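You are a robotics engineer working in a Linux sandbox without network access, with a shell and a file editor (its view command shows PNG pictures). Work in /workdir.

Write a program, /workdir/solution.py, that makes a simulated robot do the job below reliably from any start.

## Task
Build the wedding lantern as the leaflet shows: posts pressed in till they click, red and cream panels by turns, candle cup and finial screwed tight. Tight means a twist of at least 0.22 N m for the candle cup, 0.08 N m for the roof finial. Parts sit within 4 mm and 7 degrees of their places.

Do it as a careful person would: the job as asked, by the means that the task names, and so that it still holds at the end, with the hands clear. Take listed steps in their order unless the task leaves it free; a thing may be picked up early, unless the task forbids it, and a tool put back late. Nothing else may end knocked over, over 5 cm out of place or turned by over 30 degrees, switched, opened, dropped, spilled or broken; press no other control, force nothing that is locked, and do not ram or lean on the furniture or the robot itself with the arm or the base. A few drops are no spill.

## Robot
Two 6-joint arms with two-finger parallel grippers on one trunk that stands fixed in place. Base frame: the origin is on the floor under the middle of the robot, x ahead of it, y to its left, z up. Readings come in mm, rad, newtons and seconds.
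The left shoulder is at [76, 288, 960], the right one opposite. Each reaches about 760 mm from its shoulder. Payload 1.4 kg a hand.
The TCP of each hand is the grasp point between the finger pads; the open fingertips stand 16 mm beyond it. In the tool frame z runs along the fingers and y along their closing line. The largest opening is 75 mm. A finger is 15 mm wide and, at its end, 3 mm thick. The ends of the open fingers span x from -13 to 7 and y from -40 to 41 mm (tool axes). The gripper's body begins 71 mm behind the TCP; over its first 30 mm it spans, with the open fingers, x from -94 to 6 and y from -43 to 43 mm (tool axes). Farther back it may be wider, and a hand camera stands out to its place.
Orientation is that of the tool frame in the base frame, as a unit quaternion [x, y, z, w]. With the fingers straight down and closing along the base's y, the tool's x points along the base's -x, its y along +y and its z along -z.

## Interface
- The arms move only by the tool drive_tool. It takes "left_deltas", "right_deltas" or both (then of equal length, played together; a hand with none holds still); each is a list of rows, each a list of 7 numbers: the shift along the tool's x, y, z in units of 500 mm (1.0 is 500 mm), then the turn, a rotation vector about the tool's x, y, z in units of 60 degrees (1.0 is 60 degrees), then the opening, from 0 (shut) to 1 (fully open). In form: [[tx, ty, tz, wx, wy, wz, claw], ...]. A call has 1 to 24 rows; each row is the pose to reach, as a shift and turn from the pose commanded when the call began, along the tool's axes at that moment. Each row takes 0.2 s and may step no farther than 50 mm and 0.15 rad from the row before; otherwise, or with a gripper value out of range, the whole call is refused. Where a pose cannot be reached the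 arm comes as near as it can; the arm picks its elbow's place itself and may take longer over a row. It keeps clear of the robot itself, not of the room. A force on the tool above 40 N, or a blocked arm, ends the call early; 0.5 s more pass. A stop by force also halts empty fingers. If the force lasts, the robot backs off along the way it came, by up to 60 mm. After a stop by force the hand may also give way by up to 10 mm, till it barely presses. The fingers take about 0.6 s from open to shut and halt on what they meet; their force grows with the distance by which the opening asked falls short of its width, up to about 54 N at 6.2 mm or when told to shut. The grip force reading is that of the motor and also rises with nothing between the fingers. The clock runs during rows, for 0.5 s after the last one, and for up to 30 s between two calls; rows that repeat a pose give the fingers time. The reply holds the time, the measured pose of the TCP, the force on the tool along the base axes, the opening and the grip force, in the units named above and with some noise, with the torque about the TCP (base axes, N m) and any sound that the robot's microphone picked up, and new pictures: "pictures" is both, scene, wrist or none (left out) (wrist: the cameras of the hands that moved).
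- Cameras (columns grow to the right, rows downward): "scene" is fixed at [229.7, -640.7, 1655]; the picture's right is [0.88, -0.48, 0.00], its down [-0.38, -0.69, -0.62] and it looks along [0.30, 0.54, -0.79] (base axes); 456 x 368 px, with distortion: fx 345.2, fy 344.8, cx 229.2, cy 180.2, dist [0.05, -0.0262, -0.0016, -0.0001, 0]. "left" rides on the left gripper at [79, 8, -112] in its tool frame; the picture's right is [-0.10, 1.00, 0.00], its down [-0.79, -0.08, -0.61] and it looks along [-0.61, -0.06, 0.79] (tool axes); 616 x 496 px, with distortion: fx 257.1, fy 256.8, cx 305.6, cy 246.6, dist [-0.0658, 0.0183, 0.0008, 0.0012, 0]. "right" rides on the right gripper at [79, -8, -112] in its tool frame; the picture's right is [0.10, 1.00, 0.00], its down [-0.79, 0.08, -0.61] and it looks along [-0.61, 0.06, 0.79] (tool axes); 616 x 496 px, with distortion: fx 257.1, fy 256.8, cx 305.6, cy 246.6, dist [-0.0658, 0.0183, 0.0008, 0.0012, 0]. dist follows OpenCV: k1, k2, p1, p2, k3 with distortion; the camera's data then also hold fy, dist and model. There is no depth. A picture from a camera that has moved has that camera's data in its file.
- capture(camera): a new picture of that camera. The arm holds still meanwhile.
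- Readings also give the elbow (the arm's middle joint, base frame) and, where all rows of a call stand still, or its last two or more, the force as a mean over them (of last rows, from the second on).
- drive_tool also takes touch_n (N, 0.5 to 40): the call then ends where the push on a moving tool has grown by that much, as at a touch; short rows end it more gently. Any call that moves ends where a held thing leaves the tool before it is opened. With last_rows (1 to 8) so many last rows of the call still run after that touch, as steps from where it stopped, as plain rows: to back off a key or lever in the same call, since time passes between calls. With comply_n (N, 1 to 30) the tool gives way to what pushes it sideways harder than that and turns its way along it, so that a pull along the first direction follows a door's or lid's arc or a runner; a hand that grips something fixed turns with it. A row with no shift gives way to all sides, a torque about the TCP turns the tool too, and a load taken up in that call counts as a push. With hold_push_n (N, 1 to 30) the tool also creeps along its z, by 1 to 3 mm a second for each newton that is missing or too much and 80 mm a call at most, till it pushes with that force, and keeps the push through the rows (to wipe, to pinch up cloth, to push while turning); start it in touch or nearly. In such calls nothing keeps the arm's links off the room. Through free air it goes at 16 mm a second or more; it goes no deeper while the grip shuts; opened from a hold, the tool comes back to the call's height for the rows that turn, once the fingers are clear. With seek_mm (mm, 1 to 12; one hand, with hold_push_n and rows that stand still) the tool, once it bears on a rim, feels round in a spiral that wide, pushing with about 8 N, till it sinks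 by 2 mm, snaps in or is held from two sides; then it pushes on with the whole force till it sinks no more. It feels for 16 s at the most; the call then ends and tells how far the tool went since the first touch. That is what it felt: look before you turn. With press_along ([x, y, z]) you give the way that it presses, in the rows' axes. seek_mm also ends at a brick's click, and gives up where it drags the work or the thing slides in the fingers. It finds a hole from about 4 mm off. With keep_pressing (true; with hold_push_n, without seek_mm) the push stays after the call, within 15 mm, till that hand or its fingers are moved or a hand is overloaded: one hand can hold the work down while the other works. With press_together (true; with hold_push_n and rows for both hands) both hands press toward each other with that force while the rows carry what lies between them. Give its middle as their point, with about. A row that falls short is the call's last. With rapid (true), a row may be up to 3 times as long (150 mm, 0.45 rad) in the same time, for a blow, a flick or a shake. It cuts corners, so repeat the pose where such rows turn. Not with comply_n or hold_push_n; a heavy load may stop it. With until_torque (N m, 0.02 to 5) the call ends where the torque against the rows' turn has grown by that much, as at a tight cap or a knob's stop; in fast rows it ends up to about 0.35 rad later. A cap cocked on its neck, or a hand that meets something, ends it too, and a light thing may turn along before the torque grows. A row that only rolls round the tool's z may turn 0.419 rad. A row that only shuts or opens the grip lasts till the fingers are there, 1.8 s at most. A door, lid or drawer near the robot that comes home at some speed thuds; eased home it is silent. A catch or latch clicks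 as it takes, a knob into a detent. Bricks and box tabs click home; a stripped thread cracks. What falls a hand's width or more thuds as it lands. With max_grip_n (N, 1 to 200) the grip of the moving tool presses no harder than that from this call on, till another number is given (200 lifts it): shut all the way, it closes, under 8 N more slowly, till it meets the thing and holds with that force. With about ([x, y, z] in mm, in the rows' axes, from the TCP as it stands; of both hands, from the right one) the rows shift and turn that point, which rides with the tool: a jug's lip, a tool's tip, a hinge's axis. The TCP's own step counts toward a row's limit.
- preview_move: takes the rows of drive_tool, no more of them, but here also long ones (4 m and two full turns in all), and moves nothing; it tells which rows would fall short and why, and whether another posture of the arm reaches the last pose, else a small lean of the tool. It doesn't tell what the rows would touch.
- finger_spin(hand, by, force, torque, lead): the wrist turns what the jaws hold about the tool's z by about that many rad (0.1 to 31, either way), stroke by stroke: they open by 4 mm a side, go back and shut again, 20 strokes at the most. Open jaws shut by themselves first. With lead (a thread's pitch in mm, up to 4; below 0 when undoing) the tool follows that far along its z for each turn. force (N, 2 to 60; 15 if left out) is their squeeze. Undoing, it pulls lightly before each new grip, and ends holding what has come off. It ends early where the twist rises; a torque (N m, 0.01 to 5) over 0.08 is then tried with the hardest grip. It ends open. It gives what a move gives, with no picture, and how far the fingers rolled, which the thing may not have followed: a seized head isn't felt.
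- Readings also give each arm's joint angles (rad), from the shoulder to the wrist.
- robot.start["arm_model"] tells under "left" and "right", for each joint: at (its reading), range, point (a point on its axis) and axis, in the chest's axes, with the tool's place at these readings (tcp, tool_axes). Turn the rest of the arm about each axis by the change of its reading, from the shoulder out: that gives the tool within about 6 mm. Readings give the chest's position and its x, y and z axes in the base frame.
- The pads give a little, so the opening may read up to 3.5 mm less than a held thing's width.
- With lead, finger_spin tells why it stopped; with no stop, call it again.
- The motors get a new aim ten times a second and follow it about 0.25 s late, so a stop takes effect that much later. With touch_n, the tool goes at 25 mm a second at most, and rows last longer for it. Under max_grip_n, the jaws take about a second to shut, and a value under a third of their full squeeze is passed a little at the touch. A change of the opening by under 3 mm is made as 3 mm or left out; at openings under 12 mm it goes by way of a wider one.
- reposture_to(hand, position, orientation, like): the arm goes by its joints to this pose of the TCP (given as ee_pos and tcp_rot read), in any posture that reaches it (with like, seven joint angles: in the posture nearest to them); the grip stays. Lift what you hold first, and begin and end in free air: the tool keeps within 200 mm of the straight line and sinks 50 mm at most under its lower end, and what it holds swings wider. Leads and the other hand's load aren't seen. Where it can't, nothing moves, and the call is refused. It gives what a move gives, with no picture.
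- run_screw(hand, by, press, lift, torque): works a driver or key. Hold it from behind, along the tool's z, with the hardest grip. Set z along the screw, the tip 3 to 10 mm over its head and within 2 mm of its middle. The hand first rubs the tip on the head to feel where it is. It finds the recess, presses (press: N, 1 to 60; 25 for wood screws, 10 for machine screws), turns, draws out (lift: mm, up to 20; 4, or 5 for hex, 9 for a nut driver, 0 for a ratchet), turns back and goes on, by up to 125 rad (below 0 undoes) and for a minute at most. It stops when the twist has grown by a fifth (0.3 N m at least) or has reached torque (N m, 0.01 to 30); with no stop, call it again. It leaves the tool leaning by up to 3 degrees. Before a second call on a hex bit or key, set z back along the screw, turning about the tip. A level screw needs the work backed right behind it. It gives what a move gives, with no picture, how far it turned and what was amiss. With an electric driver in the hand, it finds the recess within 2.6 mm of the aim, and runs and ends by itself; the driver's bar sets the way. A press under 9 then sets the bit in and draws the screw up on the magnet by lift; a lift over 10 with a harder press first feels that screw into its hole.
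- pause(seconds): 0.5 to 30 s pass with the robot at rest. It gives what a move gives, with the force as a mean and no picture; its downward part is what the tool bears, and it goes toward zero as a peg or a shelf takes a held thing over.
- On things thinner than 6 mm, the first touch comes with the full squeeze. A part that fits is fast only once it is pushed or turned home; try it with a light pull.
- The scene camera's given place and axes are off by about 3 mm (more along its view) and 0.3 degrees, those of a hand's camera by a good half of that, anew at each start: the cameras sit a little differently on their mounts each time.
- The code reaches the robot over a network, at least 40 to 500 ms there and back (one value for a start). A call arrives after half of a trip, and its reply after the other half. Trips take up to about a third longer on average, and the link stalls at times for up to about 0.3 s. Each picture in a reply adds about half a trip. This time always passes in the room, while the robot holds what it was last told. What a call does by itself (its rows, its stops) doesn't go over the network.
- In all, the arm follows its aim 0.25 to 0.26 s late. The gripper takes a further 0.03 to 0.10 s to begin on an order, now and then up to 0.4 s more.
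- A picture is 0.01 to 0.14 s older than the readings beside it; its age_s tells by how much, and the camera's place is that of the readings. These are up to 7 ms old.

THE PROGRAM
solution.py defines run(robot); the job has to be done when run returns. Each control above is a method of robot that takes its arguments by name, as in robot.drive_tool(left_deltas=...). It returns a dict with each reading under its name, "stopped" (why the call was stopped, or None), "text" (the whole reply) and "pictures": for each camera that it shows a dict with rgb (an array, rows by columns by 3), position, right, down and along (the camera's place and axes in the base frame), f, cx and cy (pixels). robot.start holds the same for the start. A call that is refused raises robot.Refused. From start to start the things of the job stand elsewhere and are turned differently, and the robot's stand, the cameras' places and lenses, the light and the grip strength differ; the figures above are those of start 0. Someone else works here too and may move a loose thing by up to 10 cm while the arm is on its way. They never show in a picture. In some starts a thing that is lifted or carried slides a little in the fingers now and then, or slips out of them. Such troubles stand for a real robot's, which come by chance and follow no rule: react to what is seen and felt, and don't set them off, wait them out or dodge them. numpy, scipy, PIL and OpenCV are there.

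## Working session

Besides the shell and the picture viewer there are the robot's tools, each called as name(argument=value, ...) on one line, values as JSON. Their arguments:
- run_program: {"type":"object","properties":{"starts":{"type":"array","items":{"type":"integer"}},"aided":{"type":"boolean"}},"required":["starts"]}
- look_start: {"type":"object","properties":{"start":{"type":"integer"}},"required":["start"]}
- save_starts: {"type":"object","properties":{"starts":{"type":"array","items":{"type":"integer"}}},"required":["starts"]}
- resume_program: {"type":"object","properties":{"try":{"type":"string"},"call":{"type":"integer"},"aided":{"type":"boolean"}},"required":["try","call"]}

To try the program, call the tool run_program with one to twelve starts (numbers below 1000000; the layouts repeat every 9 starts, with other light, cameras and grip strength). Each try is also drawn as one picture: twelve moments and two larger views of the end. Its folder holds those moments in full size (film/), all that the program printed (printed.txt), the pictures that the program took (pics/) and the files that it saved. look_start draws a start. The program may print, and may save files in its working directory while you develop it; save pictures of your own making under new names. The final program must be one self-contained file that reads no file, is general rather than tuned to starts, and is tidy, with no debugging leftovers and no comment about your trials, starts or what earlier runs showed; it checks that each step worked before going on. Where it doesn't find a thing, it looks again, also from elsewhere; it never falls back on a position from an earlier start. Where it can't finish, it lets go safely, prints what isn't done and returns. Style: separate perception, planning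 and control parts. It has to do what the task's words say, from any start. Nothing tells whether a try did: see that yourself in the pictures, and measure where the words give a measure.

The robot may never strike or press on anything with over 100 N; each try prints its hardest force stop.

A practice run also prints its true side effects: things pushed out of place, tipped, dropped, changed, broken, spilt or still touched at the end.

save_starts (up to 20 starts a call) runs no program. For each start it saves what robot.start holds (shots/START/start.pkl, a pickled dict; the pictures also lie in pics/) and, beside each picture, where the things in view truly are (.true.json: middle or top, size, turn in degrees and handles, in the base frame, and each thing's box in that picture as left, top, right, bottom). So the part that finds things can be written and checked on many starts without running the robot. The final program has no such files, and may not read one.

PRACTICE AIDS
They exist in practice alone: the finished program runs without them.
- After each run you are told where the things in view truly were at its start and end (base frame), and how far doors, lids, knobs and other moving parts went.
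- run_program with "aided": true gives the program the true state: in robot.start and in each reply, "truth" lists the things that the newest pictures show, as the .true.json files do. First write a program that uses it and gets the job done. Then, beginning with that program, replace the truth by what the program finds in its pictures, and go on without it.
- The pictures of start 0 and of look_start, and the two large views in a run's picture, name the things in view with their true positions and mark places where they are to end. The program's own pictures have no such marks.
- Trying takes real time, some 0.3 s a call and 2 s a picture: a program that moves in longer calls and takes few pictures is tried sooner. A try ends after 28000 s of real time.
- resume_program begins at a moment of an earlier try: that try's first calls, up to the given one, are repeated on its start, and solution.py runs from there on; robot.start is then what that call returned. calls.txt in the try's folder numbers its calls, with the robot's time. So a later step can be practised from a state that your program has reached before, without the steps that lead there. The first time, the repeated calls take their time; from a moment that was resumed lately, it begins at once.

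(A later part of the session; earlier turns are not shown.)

```bash
cd /workdir; ls; ls dev; wc -l src/*; cat dev/build.py; cat dev/x_full.py; cat dev/harness.py
```

```text
dev
pics
runs
shots
solution.py
src
src_bak1
src_bak2
src_bak3
src_bak4
src_bak5
src_bak6
start0
view
ba.pkl
ba.py
base.py
boxfit.py
build.py
cams3.pkl
dv.py
e1.py
e2.py
e3.py
ed.py
edge.py
geo.py
harness.py
ik.py
kin.py
lg.sh
masks.pkl
mock.py
replay.py
sheet.py
show.py
sm.sh
sol.py
sol_old.py
t.py
t10.py
t11.py
t12.py
t13.py
t14.py
t15.py
t16.py
t17.py
t18.py
t19.py
t2.py
t20.py
t21.py
t22.py
t3.py
t3b.py
t4.py
t5.py
t6.py
t7.py
t8.py
t9.py
util.py
x.py
x_full.py
   186 src/a_geometry.py
   249 src/b_shapes.py
   330 src/c_belief.py
   458 src/d_vision.py
   403 src/e_planning.py
   181 src/f_control.py
   433 src/g_job.py
  2240 total
import glob,sys,os
def source(): return ''.join(open(f).read() for f in sorted(glob.glob('/workdir/src/*.py'))).rstrip()+'\n'
if __name__=='__main__':
    s=source(); open('/workdir/dev/sol.py','w').write(s)
    if len(sys.argv)>1:
        if sys.argv[1]!='final': s='import os; os.environ["OMP_NUM_THREADS"] = os.environ["OPENBLAS_NUM_THREADS"] = "1"; '+s+''.join('\n\n'+open('/workdir/dev/'+f+'.py').read() for f in sys.argv[1:])
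        open('/workdir/solution.py','w').write(s)
def script(robot):
    b = begin(robot); w = b.world
    b.ATTEMPTS = 8
    if go(b):
        FINIAL.torque = 0.45; b.ATTEMPTS = 1; print('RAMP')
        _w = Hand.wind
        Hand.wind = lambda s, t, q: _w(s, t[:8], q) or True
        b.attempt(*b.steps()[-1])
    b.ATTEMPTS = 6; print('STEP end')
    b.let_go()
# ---------------------------------------------------------------- development harness
import pickle, time, os, glob, traceback, re as _re
np.set_printoptions(precision=1, suppress=True, linewidth=200)
import builtins
cv2.setNumThreads(1)
_LOG = open('log.txt', 'w')
def print(*a): builtins.print(*a, file=_LOG, flush=True)
class Rec:
    def __init__(s, robot): s.r = robot; s.start = robot.start; s.Refused = robot.Refused; s.n = 0; s.calls = []; s.truth = {}; s.verbose = False
    def __getattr__(s, k):
        f = getattr(s.r, k)
        def g(**a):
            r = f(**a); s.n += 1; s.last = r
            s.calls.append((k, a, {x: y for x, y in r.items() if x != 'pictures'}))
            extra = [l for l in r['text'].split('\n') if not _re.match(r'(time_s|left_|right_|chest|left joints|right joints|stops so far|stopped in row)', l)]
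            if (extra and k != 'capture') or r['stopped']: print('   #%d' % s.n, k, r['stopped'], extra)
            return r
        return g
LOOKS = []
def snapshot(w):
    fr = w.belief.frames
    return dict(P=w.belief.covariance.astype(np.float64).copy(), means=w.belief.means(), parents=[fr.index(f.parent) if f.parent else None for f in fr],
                found=[t.found for t in w.things], arms={k: (a.reading, a.angles, a.width) for k, a in w.arms.items()})
def restore(w, s):
    fr = w.belief.frames
    if len(s['P']) != len(w.belief.covariance):
        keep = np.concatenate([f.slots[:len(m)] if m.ndim == 1 else f.slots for f, m in zip(fr, s['means'])]); w.belief.covariance[np.ix_(keep, keep)] = s['P']
        w.belief.restore([np.r_[m, f.mean[len(m):]] if m.ndim == 1 else m for f, m in zip(fr, s['means'])])
    else: w.belief.covariance = s['P'].copy(); w.belief.restore(s['means'])
    for f, p in zip(fr, s['parents']): f.parent = None if p is None else fr[p]
    for t, f in zip(w.things, s['found']): t.found = f
    for k, a in w.arms.items(): a.reading, a.angles, a.width = s['arms'][k]; a.motor = a.angles[0]; a.cached = None, None
def rel(T): return '[%.1f %.1f %.1f | %.1f %.1f %.1f]' % (*T[:3, 3], *(turn_vector(T) / DEG))
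_observe, _view = observe, Hand.view
def _v(self, camera=None):
    v = _view(self, camera); name = v.name; r = REC.last; v.n = REC.n
    flush(); LOOKS.append(dict(n=REC.n, name=name, pic=r['pictures'][name], snap=snapshot(self.world), truth=r.get('truth'))); return v
Hand.view = _v
def observe(view, first=(), skipped=()):
    t0 = time.process_time(); before = {t: inverse(view.camera.pose) @ t.pose for t in first}
    snap = snapshot(view.world); seen = _observe(view, first, skipped); o = ''
    for t in first:
        ol = Outline(view, t)
        if len(ol): ol.search(2)
        d = (inverse(view.camera.pose) @ t.pose - before[t])[:3, 3]
        o += ' %s %s n%d a%.2f d%s' % (t.name, seen.get(t), len(ol), ol.agreement() if len(ol) else 0, view.camera.pose[:3, :3] @ d)
    print('  look #%d %s%s seen %d missed %s %.1fs' % (getattr(view, 'n', 0), view.name, o, sum(x is True for x in seen.values()), [t.name for t, x in seen.items() if x is False], time.process_time() - t0))
    for l in LOOKS:
        if l['n'] == getattr(view, 'n', 0): l['first'] = [t.name for t in first]; l['skipped'] = [t.name for t in skipped]; l['after'] = view.world.belief.means(); l['snap'] = snap
    return seen
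def checkpoint(b, name):
    print('== checkpoint', name, 'call', REC.n, 't', b.hands['left'].reply['time_s'], b.hands['right'].reply['time_s'])
    pickle.dump(dict(snap=snapshot(b.world), hands={k: (h.aim, h.trim, h.opening) for k, h in b.hands.items()}, n=REC.n, extra={k: (v.__dict__ if k == 'table' and v else v) for k, v in b.__dict__.items() if k not in ('robot', 'world', 'hands', 'eyes', 'watcher', 'refusals', 'handlings')}, start=START), open('cp_%s.pkl' % name, 'wb'))
def begin(robot, resume=None):
    global REC, START
    REC = Rec(robot); START = robot.start; LOOKS.clear()
    if resume:
        c = pickle.load(open(glob.glob('/workdir/runs/%03d_*/cp_%s.pkl' % resume)[0], 'rb')); START = REC.start = c['start']; REC.n = c['n']; REC.last = robot.start
    b = Builder(REC)
    if resume:
        restore(b.world, c['snap']); b.__dict__.update({k: v for k, v in c['extra'].items() if k != 'table'})
        for k, h in b.hands.items(): h.aim, h.trim, h.opening = c['hands'][k]; h.reply = robot.start; h.aim_is_sure = True
    return b
def flush(keep=2):
    os.makedirs('looks', exist_ok=True)
    while len(LOOKS) > keep:
        l = LOOKS.pop(0); l['snap']['P'] = l['snap']['P'].astype(np.float32); l['pic'] = dict(l['pic'], rgb=cv2.imencode('.png', np.asarray(l['pic']['rgb'], np.uint8))[1])
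        pickle.dump(l, open('looks/%04d.pkl' % l['n'], 'wb'))
def finish():
    flush(0); pickle.dump(dict(start=START, calls=REC.calls), open('log.pkl', 'wb'))
def run(robot):
    try: script(robot)
    except Exception: print(traceback.format_exc()); builtins.print(traceback.format_exc()[-600:])
    finish()
def tr(h, *names): return [(t['name'], t['centre'], t['yaw'], t['tilt']) for t in h.reply.get('truth', []) if any(n in t['name'] for n in names)]
def go(b, first=None, last=None):
    steps = b.steps(); names = [n for n, _ in steps]
    for k in range(names.index(first) if first else 0, names.index(last) + 1 if last else len(steps)):
        print('STEP', names[k]); t0 = time.process_time()
        if not b.attempt(*steps[k]): print('FAILED', names[k]); builtins.print('FAILED', names[k]); return False
        checkpoint(b, 's%d' % k); print('   cpu %.1f' % (time.process_time() - t0), time.strftime('%H:%M:%S'))
    return True
```

```bash
cd /workdir; cat src/g_job.py
```

```text
# ======================================================================================
# The job
# ======================================================================================

class Builder:
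    """Carries out the leaflet's steps, each of which is checked and, if need be, tried again."""

    ATTEMPTS = 12

    def __init__(self, robot):
        self.robot, self.world = robot, World(robot.start)
        self.hands = {side: Hand(robot, self.world, side) for side in SIDES}
        self.failures = 0                   # of the present step
        self.refusals = collections.Counter()   # how often each part hasn't gone in
        self.handlings = {}                 # how each part has been taken
        self.watcher = None                 # the idle hand, while its camera watches the other one
        self.table = Table(View(self.world, "scene", robot.start["pictures"]["scene"]))

    def steps(self):
        world, step = self.world, functools.partial
        cup, finial = (world.cup, CUP, world.deck, level(z=HUB_TOP)), (world.finial, FINIAL, world.roof, level(z=ROOF_HUB_TOP))
        return [("finding the parts", self.survey),
                ("the deck", self.put_deck),
                ("the candle cup", step(self.screw_on, *cup)),
                ("the candle", step(self.install, world.candle, CANDLE, world.cup, level(z=CUP_FLOOR))),
                ("bringing the lantern within reach", self.draw_near),
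                ("checking that the candle cup is tight", step(self.screw_on, *cup)),
                *[(post.name, step(self.put_post, post)) for post in world.posts],
                *[(panel.name, step(self.put_panel, panel)) for panel in world.panels],
                ("the crown", step(self.install, world.crown, CROWN, world.deck, level(z=CROWN_SEAT))),
                ("the roof", self.put_roof),
                ("the finial", step(self.screw_on, *finial))]

    def build(self):
        steps = self.steps()
        while steps and self.attempt(*steps[0]):
            steps.pop(0)
        self.let_go()
        print("Not done: " + ", ".join(name for name, _ in steps) if steps else "The lantern is built.")

    def attempt(self, name, action):
        for self.failures in range(self.ATTEMPTS):
            try:
                self.take_stock()
                action()
                return True
            except (Stuck, self.robot.Refused) as trouble:
                print(f"{name}: {trouble}")
        return False

    def take_stock(self):
        """Notes what has left the fingers, and lets go of what they were only turning or sliding."""
        for hand in self.hands.values():
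            if hand.opening == 0:
                width = hand.set_opening(0, hand.squeeze)
                if hand.load() and width < 1.5:
                    self.world.lose(hand.load())
                if not hand.load():
                    hand.set_opening(width + 16)

    def let_go(self):
        """Puts down what the hands still hold, and takes them away."""
        for hand in self.hands.values():
            self.attempt(f"emptying the {hand.side} hand", lambda: hand.load() and self.put_back(hand.load()))
        for hand in self.hands.values():
            self.attempt(f"taking the {hand.side} hand away", lambda: hand.travel(rest_pose(hand.side)))

    def put_back(self, thing):
        how, home = self.handlings[thing], thing.haunts.get(self.world.rack)
        if home is None or self.failures > 3:
            self.set_aside(thing, how, self.world.foot.place)
        else:
            self.refusals[thing] = self.failures
            self.install(thing, dataclasses.replace(how, depth=RACK_TOP - home[2, 3], outside=0), self.world.rack, home)

    # Finding things

    def outlooks(self, near=None):
        """Views of the table from one place after another, those nearest to a place first."""
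        stands = list(OUTLOOKS)
        if near is not None:
            stands.sort(key=lambda stand: math.dist(stand[1][:3, 3], near))
        for side, tool in stands:
            hand = self.hands[side]
            self.make_way(hand)
            hand.travel(tool)
            yield hand.view()

    def survey(self):
        """Finds the large things in the scene picture, and each small one in two views of the hands."""
        world = self.world
        view = View(world, "scene", self.robot.start["pictures"]["scene"])
        sightings = {thing: 2 * (thing.shape.radius > 50 and (thing.found or detect(view, thing))) for thing in world.loose}
        for count, view in enumerate(self.outlooks(), 1):
            seen = observe(view, world.loose)
            for thing in world.loose:
                if seen.get(thing) is False:
                    world.mark(thing, False)
                    sightings[thing] = 0
                sightings[thing] += bool(seen.get(thing) if thing.found else detect(view, thing))
            if count >= 3 and min(sightings.values()) >= 2:
                return
        if not all(thing.found for thing in world.loose):
            raise Stuck("not found: " + ", ".join(thing.name for thing in world.loose if not thing.found))

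    def find(self, *things):
        """Searches for those of these things that aren't where they were, first from where the hands are."""
        for thing in things:
            if not thing.found:
                self.search(thing.root)

    def search(self, thing):
        last, stands_alone = thing.place, self.world.load_of(thing) == [thing] and thing in self.world.loose
        hands = sorted(self.hands.values(), key=lambda hand: math.dist(hand.arm.place, last))
        for view in itertools.chain([hands[0].view()], self.outlooks(last)):
            observe(view)
            if stands_alone and (detect(view, thing, last, (160, 160)) or detect(view, thing)) or recognise(view, thing):
                return
        raise Stuck(f"the {thing.name} isn't found")

    def give_up(self, thing):
        self.world.lose(thing)
        raise Stuck(f"the {thing.name} isn't where it was")

    def check(self, hand, thing):
        """Makes sure that a thing, and what it stands on, is still there."""
        seen = hand.look(thing)
        if seen.get(thing) is False:
            self.give_up(thing if any(map(seen.get, self.world.load_of(thing.root))) else thing.root)

    # Moving things

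    def other(self, hand):
        return self.hands[SIDES[hand.side == "left"]]

    def views(self, hand):
        return [eye.view() for eye in (hand, self.watcher) if eye]

    def look(self, hand, *first):
        """The things that new pictures show where they are believed to be."""
        return {thing for view in self.views(hand) for thing, seen in observe(view, first).items() if seen}

    def make_way(self, hand):
        other, self.watcher = self.other(hand), None
        if math.dist(other.arm.place, rest_pose(other.side)[:3, 3]) > 40:
            other.travel(rest_pose(other.side))

    def reach_for(self, hand, thing, grip, how):
        """Brings the open fingers round a thing."""
        self.make_way(hand)
        away = how.retreat(thing.pose @ grip)
        hand.travel(shifted(thing.pose @ grip, away), opening=how.opening)
        thing.root.loosen(spread(0, 0.5 * bool(thing.root.shape.period), 1.0, 0))
        self.check(hand, thing)
        hand.learn_lag()
        if how.sideways:
            hand.settle(shifted(thing.pose @ grip, away * [0.7, 0.7, 0]))
        hand.slide(shifted(thing.pose @ grip, away / 9), 8)
        hand.look(thing)
        hand.learn_lag()
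        hand.settle(thing.pose @ grip)

    def pick(self, thing, how, goal, sides=SIDES):
        """Takes a thing in a grip that suits its goal, unless a hand has it, and tells which hand."""
        for hand in self.hands.values():
            if hand.load() is thing:
                return hand
        self.find(thing)
        side, grip = plan_transfer(self.world, thing, how, goal, sides)
        if side is None:
            raise Stuck(f"no grip reaches the {thing.name}")
        hand = self.hands[side]
        self.reach_for(hand, thing, grip, how)
        width = hand.set_opening(0, how.squeeze)
        if not -4.5 < width - how.width < 3:
            hand.set_opening(how.opening)
            hand.slide(shifted(hand.arm.pose, Z * RISE), 8)
            raise Stuck(f"the fingers missed the {thing.name}")
        take_hold(hand.arm, thing, grip, how.rolls)
        self.handlings[thing] = how
        hand.slide(shifted(hand.arm.pose, Z * how.lift), 6)
        return hand

    def tool_over(self, hand, thing, how, seat):
        """The best tool pose for holding a thing well over its seat."""
        tools = [goal @ inverse(thing.mean) for goal in alike(thing.shape, seat)]
        tool = Room(self.world, hand.side, [thing]).best_pose(tools, how, seat)[1]
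        if tool is None:
            raise Stuck(f"the place of the {thing.name} is out of reach")
        return shifted(tool, how.approach(seat))

    def carry(self, hand, thing, how, seat):
        """Brings the held thing over its seat, and sees on the way how it now lies in the fingers."""
        tool = self.tool_over(hand, thing, how, seat)
        if thing.shape.thin.any():
            end = thing.shape.cloud[thing.shape.cloud[:, 2] < 15]
            margins = np.vstack([apply(thing.mean, end[::4] + aside) for aside in ring(8, 0, 4)])
            tool = Room(self.world, hand.side).plain_view(tool, margins)
        hand.travel(tool, 22)
        if (how.watched or self.failures) and not self.watcher:
            stand = plan_watch(self.world, self.other(hand).side, thing, nearest_seat(thing, seat))
            if stand is not None:
                self.other(hand).travel(stand)
                self.watcher = self.other(hand)
        views = self.views(hand)
        for view in views:
            observe(view, skipped=[thing])
        if not follow_slip(views, thing):
            raise Stuck(f"the {thing.name} doesn't show in the fingers")
        print("     held", rel(thing.mean), hand.arm.width)
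        tool = self.tool_over(hand, thing, how, seat)
        if math.dist(tool[:3, 3], hand.arm.place) > 8:
            hand.travel(tool, 15)

    def line_up(self, hand, thing, base, target, slack):
        """Holds a thing at a pose in the base's frame, by picture after picture."""
        for count in range(10):
            allow_for_slip(thing, 0.05 if thing.shape.thin.any() else 0.5)
            if self.look(hand, base, thing).isdisjoint(self.world.load_of(base.root)):
                self.give_up(base.root)
            hand.learn_lag()
            tool, tip = tool_for(thing, base.pose @ target), thing.mean[:3, 3]
            miss = hand.miss(hand.leant(tool, tip), tip)
            print("     miss %.2f" % miss, rel(inverse(base.pose @ target) @ thing.pose), "slack %.2f" % (hand.arm.mean[25] / DEG))
            if miss < slack * max(1, count / 4):
                return
            hand.settle(tool, tip)
        raise Stuck(f"the {thing.name} doesn't line up")

    def offset_in_contact(self, hand, thing, base, seat):
        """The pose of a held thing against its seat while it may bear on something."""
        with self.world.belief.on_trial():
            hand.arm.allow_for_contact()
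            allow_for_slip(thing, 1.5)
            self.look(hand, base, thing)
            offset = inverse(base.pose @ seat) @ thing.pose
        print("     offset", rel(offset), hand.force())
        return offset

    def lower(self, hand, thing, how, base, seat):
        """Lets a lined-up thing down stage by stage, and tells its pose against the seat."""
        height = how.depth - 6
        while True:
            hand.slide(hand.leant(tool_for(thing, base.pose @ seat @ level(z=height)), thing.mean[:3, 3]), 2.5)
            offset = self.offset_in_contact(hand, thing, base, seat)
            if offset[2, 3] <= how.rest and height <= how.rest - 3.5:
                return offset
            if offset[2, 3] - height > 8 or hand.force()[2] > 8.5:
                self.refusals[thing] += 1
                raise Stuck(f"the {thing.name} doesn't go in")
            height = min(how.rest - 4.5, height - 3) if offset[2, 3] < how.depth - 3 else height - 4

    def insert(self, hand, thing, how, base, seat):
        """Lets a held thing into its seat, and tells its pose against the seat."""
        forward = (base.pose @ seat)[:3, :3].T @ np.cross(hand.arm.pose[:3, 1], Z)
        aim = seat @ level(*(forward * how.ahead + SEARCH[self.refusals[thing] % len(SEARCH)]))
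        hover = aim @ level(z=how.depth + 4)
        approach = [hover @ level(how.outside * share, 0, 2) for share in (1, 0.5) if how.outside]
        try:
            for count, target in enumerate(approach + [hover]):
                if count:
                    hand.settle(tool_for(thing, base.pose @ target), thing.mean[:3, 3])
                self.line_up(hand, thing, base, target, how.slack if target is hover else 1.5)
            return self.lower(hand, thing, how, base, aim)
        except Stuck:
            hand.trim = np.eye(4)
            hand.slide(shifted(hand.arm.pose, Z * max((base.pose @ hover)[2, 3] + 4 - thing.place[2], 0)), 3)
            hand.slide(shifted(hand.arm.pose, (base.pose @ seat)[:3, 0] * how.outside), 4)
            raise

    def bring(self, thing, how, base, seat, sides=SIDES):
        """Takes a thing into its seat; tells the hand that still holds it, and its pose against the seat."""
        self.find(base)
        hand = self.pick(thing, how, base.pose @ seat, sides)
        self.carry(hand, thing, how, base.pose @ seat)
        hand.said, thing.haunts[base] = "", seat
        return hand, self.insert(hand, thing, how, base, seat)

    def release(self, hand, thing, how, base, where):
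        """Lets go of a thing in its seat, and sees that it stays there."""
        thing.put(base, where, how.play)
        base.root.loosen(spread(0, 0.2, 0.3, 0))
        hand.set_opening(how.opening)
        hand.slide(shifted(hand.arm.pose, Z * RISE), 8)
        views = self.views(hand)
        for view in views:
            observe(view, [base], skipped=[thing])
        if thing in self.world.panels:
            height = follow_lean(views, thing)
            print("     placed", height, rel(inverse(where) @ thing.mean))
            if height > PANEL_PROUD:
                thing.loosen(spread(1, 2, 2, 1))
                raise Stuck(f"the {thing.name} stands proud")
        if [track(view, [thing])[thing] for view in views].count(False) == len(views) and "snap" not in hand.said:
            self.give_up(thing)

    def install(self, thing, how, base, seat, sides=SIDES):
        self.find(base, thing)
        if not sits(thing, base, seat):
            hand, offset = self.bring(thing, how, base, seat, sides)
            self.release(hand, thing, how, base, seat @ level(yaw=nearest_alike(thing.shape, yaw_of(offset), how.keyed)))

    def set_aside(self, thing, how, site):
        """Puts a thing down on a free spot, near the arm that will need it."""
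        spots = (level(*spot) for spot in plan_spots(self.world, self.table, thing, site))
        spot = next((spot for spot in spots if plan_transfer(self.world, thing, how, spot)[0]), None)
        if spot is None:
            raise Stuck(f"there is no free spot for the {thing.name}")
        hand = self.pick(thing, how, spot)
        self.carry(hand, thing, how, spot)
        hand.settle(tool_for(thing, spot @ level(z=6)), thing.mean[:3, 3])
        hand.slide(tool_for(thing, spot @ level(z=-3)), 3)
        thing.put(None, level(*thing.place[:2], TABLE_Z, yaw_of(thing.pose)), spread(0.1, 2, 2, 0.2))
        hand.set_opening(how.opening)
        hand.slide(shifted(hand.arm.pose, Z * RISE), 8)
        hand.look(thing)

    # The leaflet's steps

    def put_deck(self):
        world = self.world
        yaw = corner_yaw(plan_site(world, self.table)) - yaw_of(world.foot.pose)
        self.install(world.deck, DECK, world.foot, level(z=FOOT_TOP, yaw=yaw))

    def draw_near(self):
        """Slides the lantern by its cup to where the arms reach all of it."""
        world = self.world
        self.find(*world.loose)
        site = plan_site(world, self.table)
        for _ in range(3):
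            if math.dist(site, world.foot.place) < 9 and abs(wrap(corner_yaw(site) - yaw_of(world.deck.pose), np.pi / 3)) < 7 * DEG:
                break
            for thing, how in ((world.finial, FINIAL), (world.roof, ROOF), (world.crown, CROWN)):
                if in_the_way(thing, world.foot.place, site):
                    self.set_aside(thing, how, site)
            yaw = yaw_of(world.deck.pose)
            move = level(*site, yaw + wrap(corner_yaw(site) - yaw, np.pi / 3)) @ inverse(level(*world.foot.place, yaw))
            self.drag(world.cup, CUP, move)

    def drag(self, handle, how, move):
        """Slides a thing over the table by one of its parts."""
        side, grip = plan_transfer(self.world, handle, how, move @ handle.pose)
        if side is None:
            raise Stuck(f"no grip reaches the {handle.name}")
        hand, thing = self.hands[side], handle.root
        self.reach_for(hand, handle, grip, how)
        print("   drag width", hand.set_opening(0, how.squeeze))
        in_hand = inverse(hand.arm.pose) @ thing.pose
        try:
            hand.haul(move @ hand.arm.pose, 6.0 * (thing is self.world.foot))
        finally:
            end = hand.arm.pose @ in_hand
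            thing.put(None, level(*end[:2, 3], TABLE_Z, yaw_of(end)), spread(0.1, 3, 5, 0.3))
            hand.set_opening(how.opening)
        hand.slide(shifted(hand.arm.pose, how.retreat(hand.arm.pose)), 8)
        hand.look(*self.world.load_of(thing))

    def put_roof(self):
        roof, arm = self.world.roof, self.world.arms["left"]
        self.find(roof)
        if roof.parent is None and arm.reach(roof.place) > 700:
            self.drag(roof, EAVES, level(*turn(Z * bearing("left", roof.place)) @ X * (675 - arm.reach(roof.place))))
        self.install(roof, ROOF, self.world.crown, level(z=ROOF_SEAT))

    def put_post(self, post):
        """Presses a post into the farthest free hole till it clicks."""
        deck = self.world.deck
        taken = [other.place for other in self.world.posts if other.parent is deck and other is not post]
        holes = [hole for hole in map(hole_pose, range(6)) if all(math.dist((deck.pose @ hole)[:3, 3], place) > 20 for place in taken)]
        hole = max(holes, key=lambda hole: self.world.arms["right"].reach((deck.pose @ hole)[:3, 3]))
        hand, _ = self.bring(post, POST, deck, hole, ["right"])
        for force in (8, 15, 21, 25, 28):
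            if "snap" not in hand.said:
                hand.press(hand.leant(tool_for(post, deck.pose @ hole), post.mean[:3, 3]), force, post.place)
        if "snap" not in hand.said:
            hand.slide(tool_for(post, deck.pose @ hole @ level(z=POST.depth + 8)), 3)
            raise Stuck(f"the {post.name} doesn't click")
        self.release(hand, post, POST, deck, hole)

    def put_panel(self, panel):
        deck = self.world.deck
        self.install(panel, PANEL, deck, plan_slots(deck)[self.world.panels.index(panel)], ["right"])

    def screw_on(self, thing, how, base, seat):
        """Sets a part on its thread, unless it is there, and turns it stroke by stroke till it is tight."""
        self.find(base, thing)
        if thing.parent is not base:
            hand, offset = self.bring(thing, how, base, seat)
            axis = (base.pose @ seat)[:3, 3]
            with contextlib.suppress(Stuck):
                hand.sweep([level(*axis, -angle) @ level(*-axis) @ shifted(hand.arm.pose, -Z) for angle in np.arange(5, 35, 5) * DEG])
            self.release(hand, thing, how, base, seat @ level(z=offset[2, 3]))
        side, first, last, pitch = plan_stroke(self.world, thing, how)
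        hand, middle = self.hands[side], (first + last) / 2
        print("   stroke", side, round((first - last) / DEG), round(pitch / DEG))

        def grips(start, end, step=7.9 * DEG, sunk=0.0):
            headings = np.linspace(start, end, int(np.ceil(abs(end - start) / step)) + 1)
            return [grip_pose(thing.place + Z * (how.height - sunk), heading, pitch) for heading in headings]

        self.reach_for(hand, thing, inverse(thing.pose) @ grips(middle, middle)[0], how)
        hand.sweep(grips(middle, first))
        heights, tight = [], False
        while not tight:
            heights.append((inverse(seat) @ thing.mean)[2, 3])
            print("   height %.2f" % heights[-1], rel(base.pose))
            if len(heights) > 9 and heights[-9] - heights[-1] < 0.5:
                thing.attach(None)
                raise Stuck(f"the thread of the {thing.name} doesn't catch")
            if heights[-1] > how.loose:
                for _ in range(1 + (heights[-1] > how.loose + 1)):
                    hand.stroke(grips(first, last, sunk=1.0)[1:])
            else:
                hand.set_opening(0)
                tight = hand.wind(grips(first, last, 5 * DEG, 1.0)[1:], how.torque)
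                hand.set_opening(how.opening)
                hand.sweep(grips(last, first) * (not tight))
            if not tight:
                thing.loosen(spread(0.1, 0, 0.1, 0.4))
                base.root.loosen(spread(0, 2, 2.5, 0))
                hand.look(base, thing)
                hand.learn_lag()
                hand.settle(grips(first, first)[0])
        thing.put(base, seat, spread(0.2, 0, 0.2, 0.2))
        base.root.loosen(spread(0, 4, 3, 0))
        hand.slide(grips(middle, middle)[0], 30)
        hand.slide(shifted(hand.arm.pose, Z * RISE), 8)
        if hand.look(base, thing).get(base) is False:
            self.world.lose(base.root)


def run(robot):
    Builder(robot).build()
```

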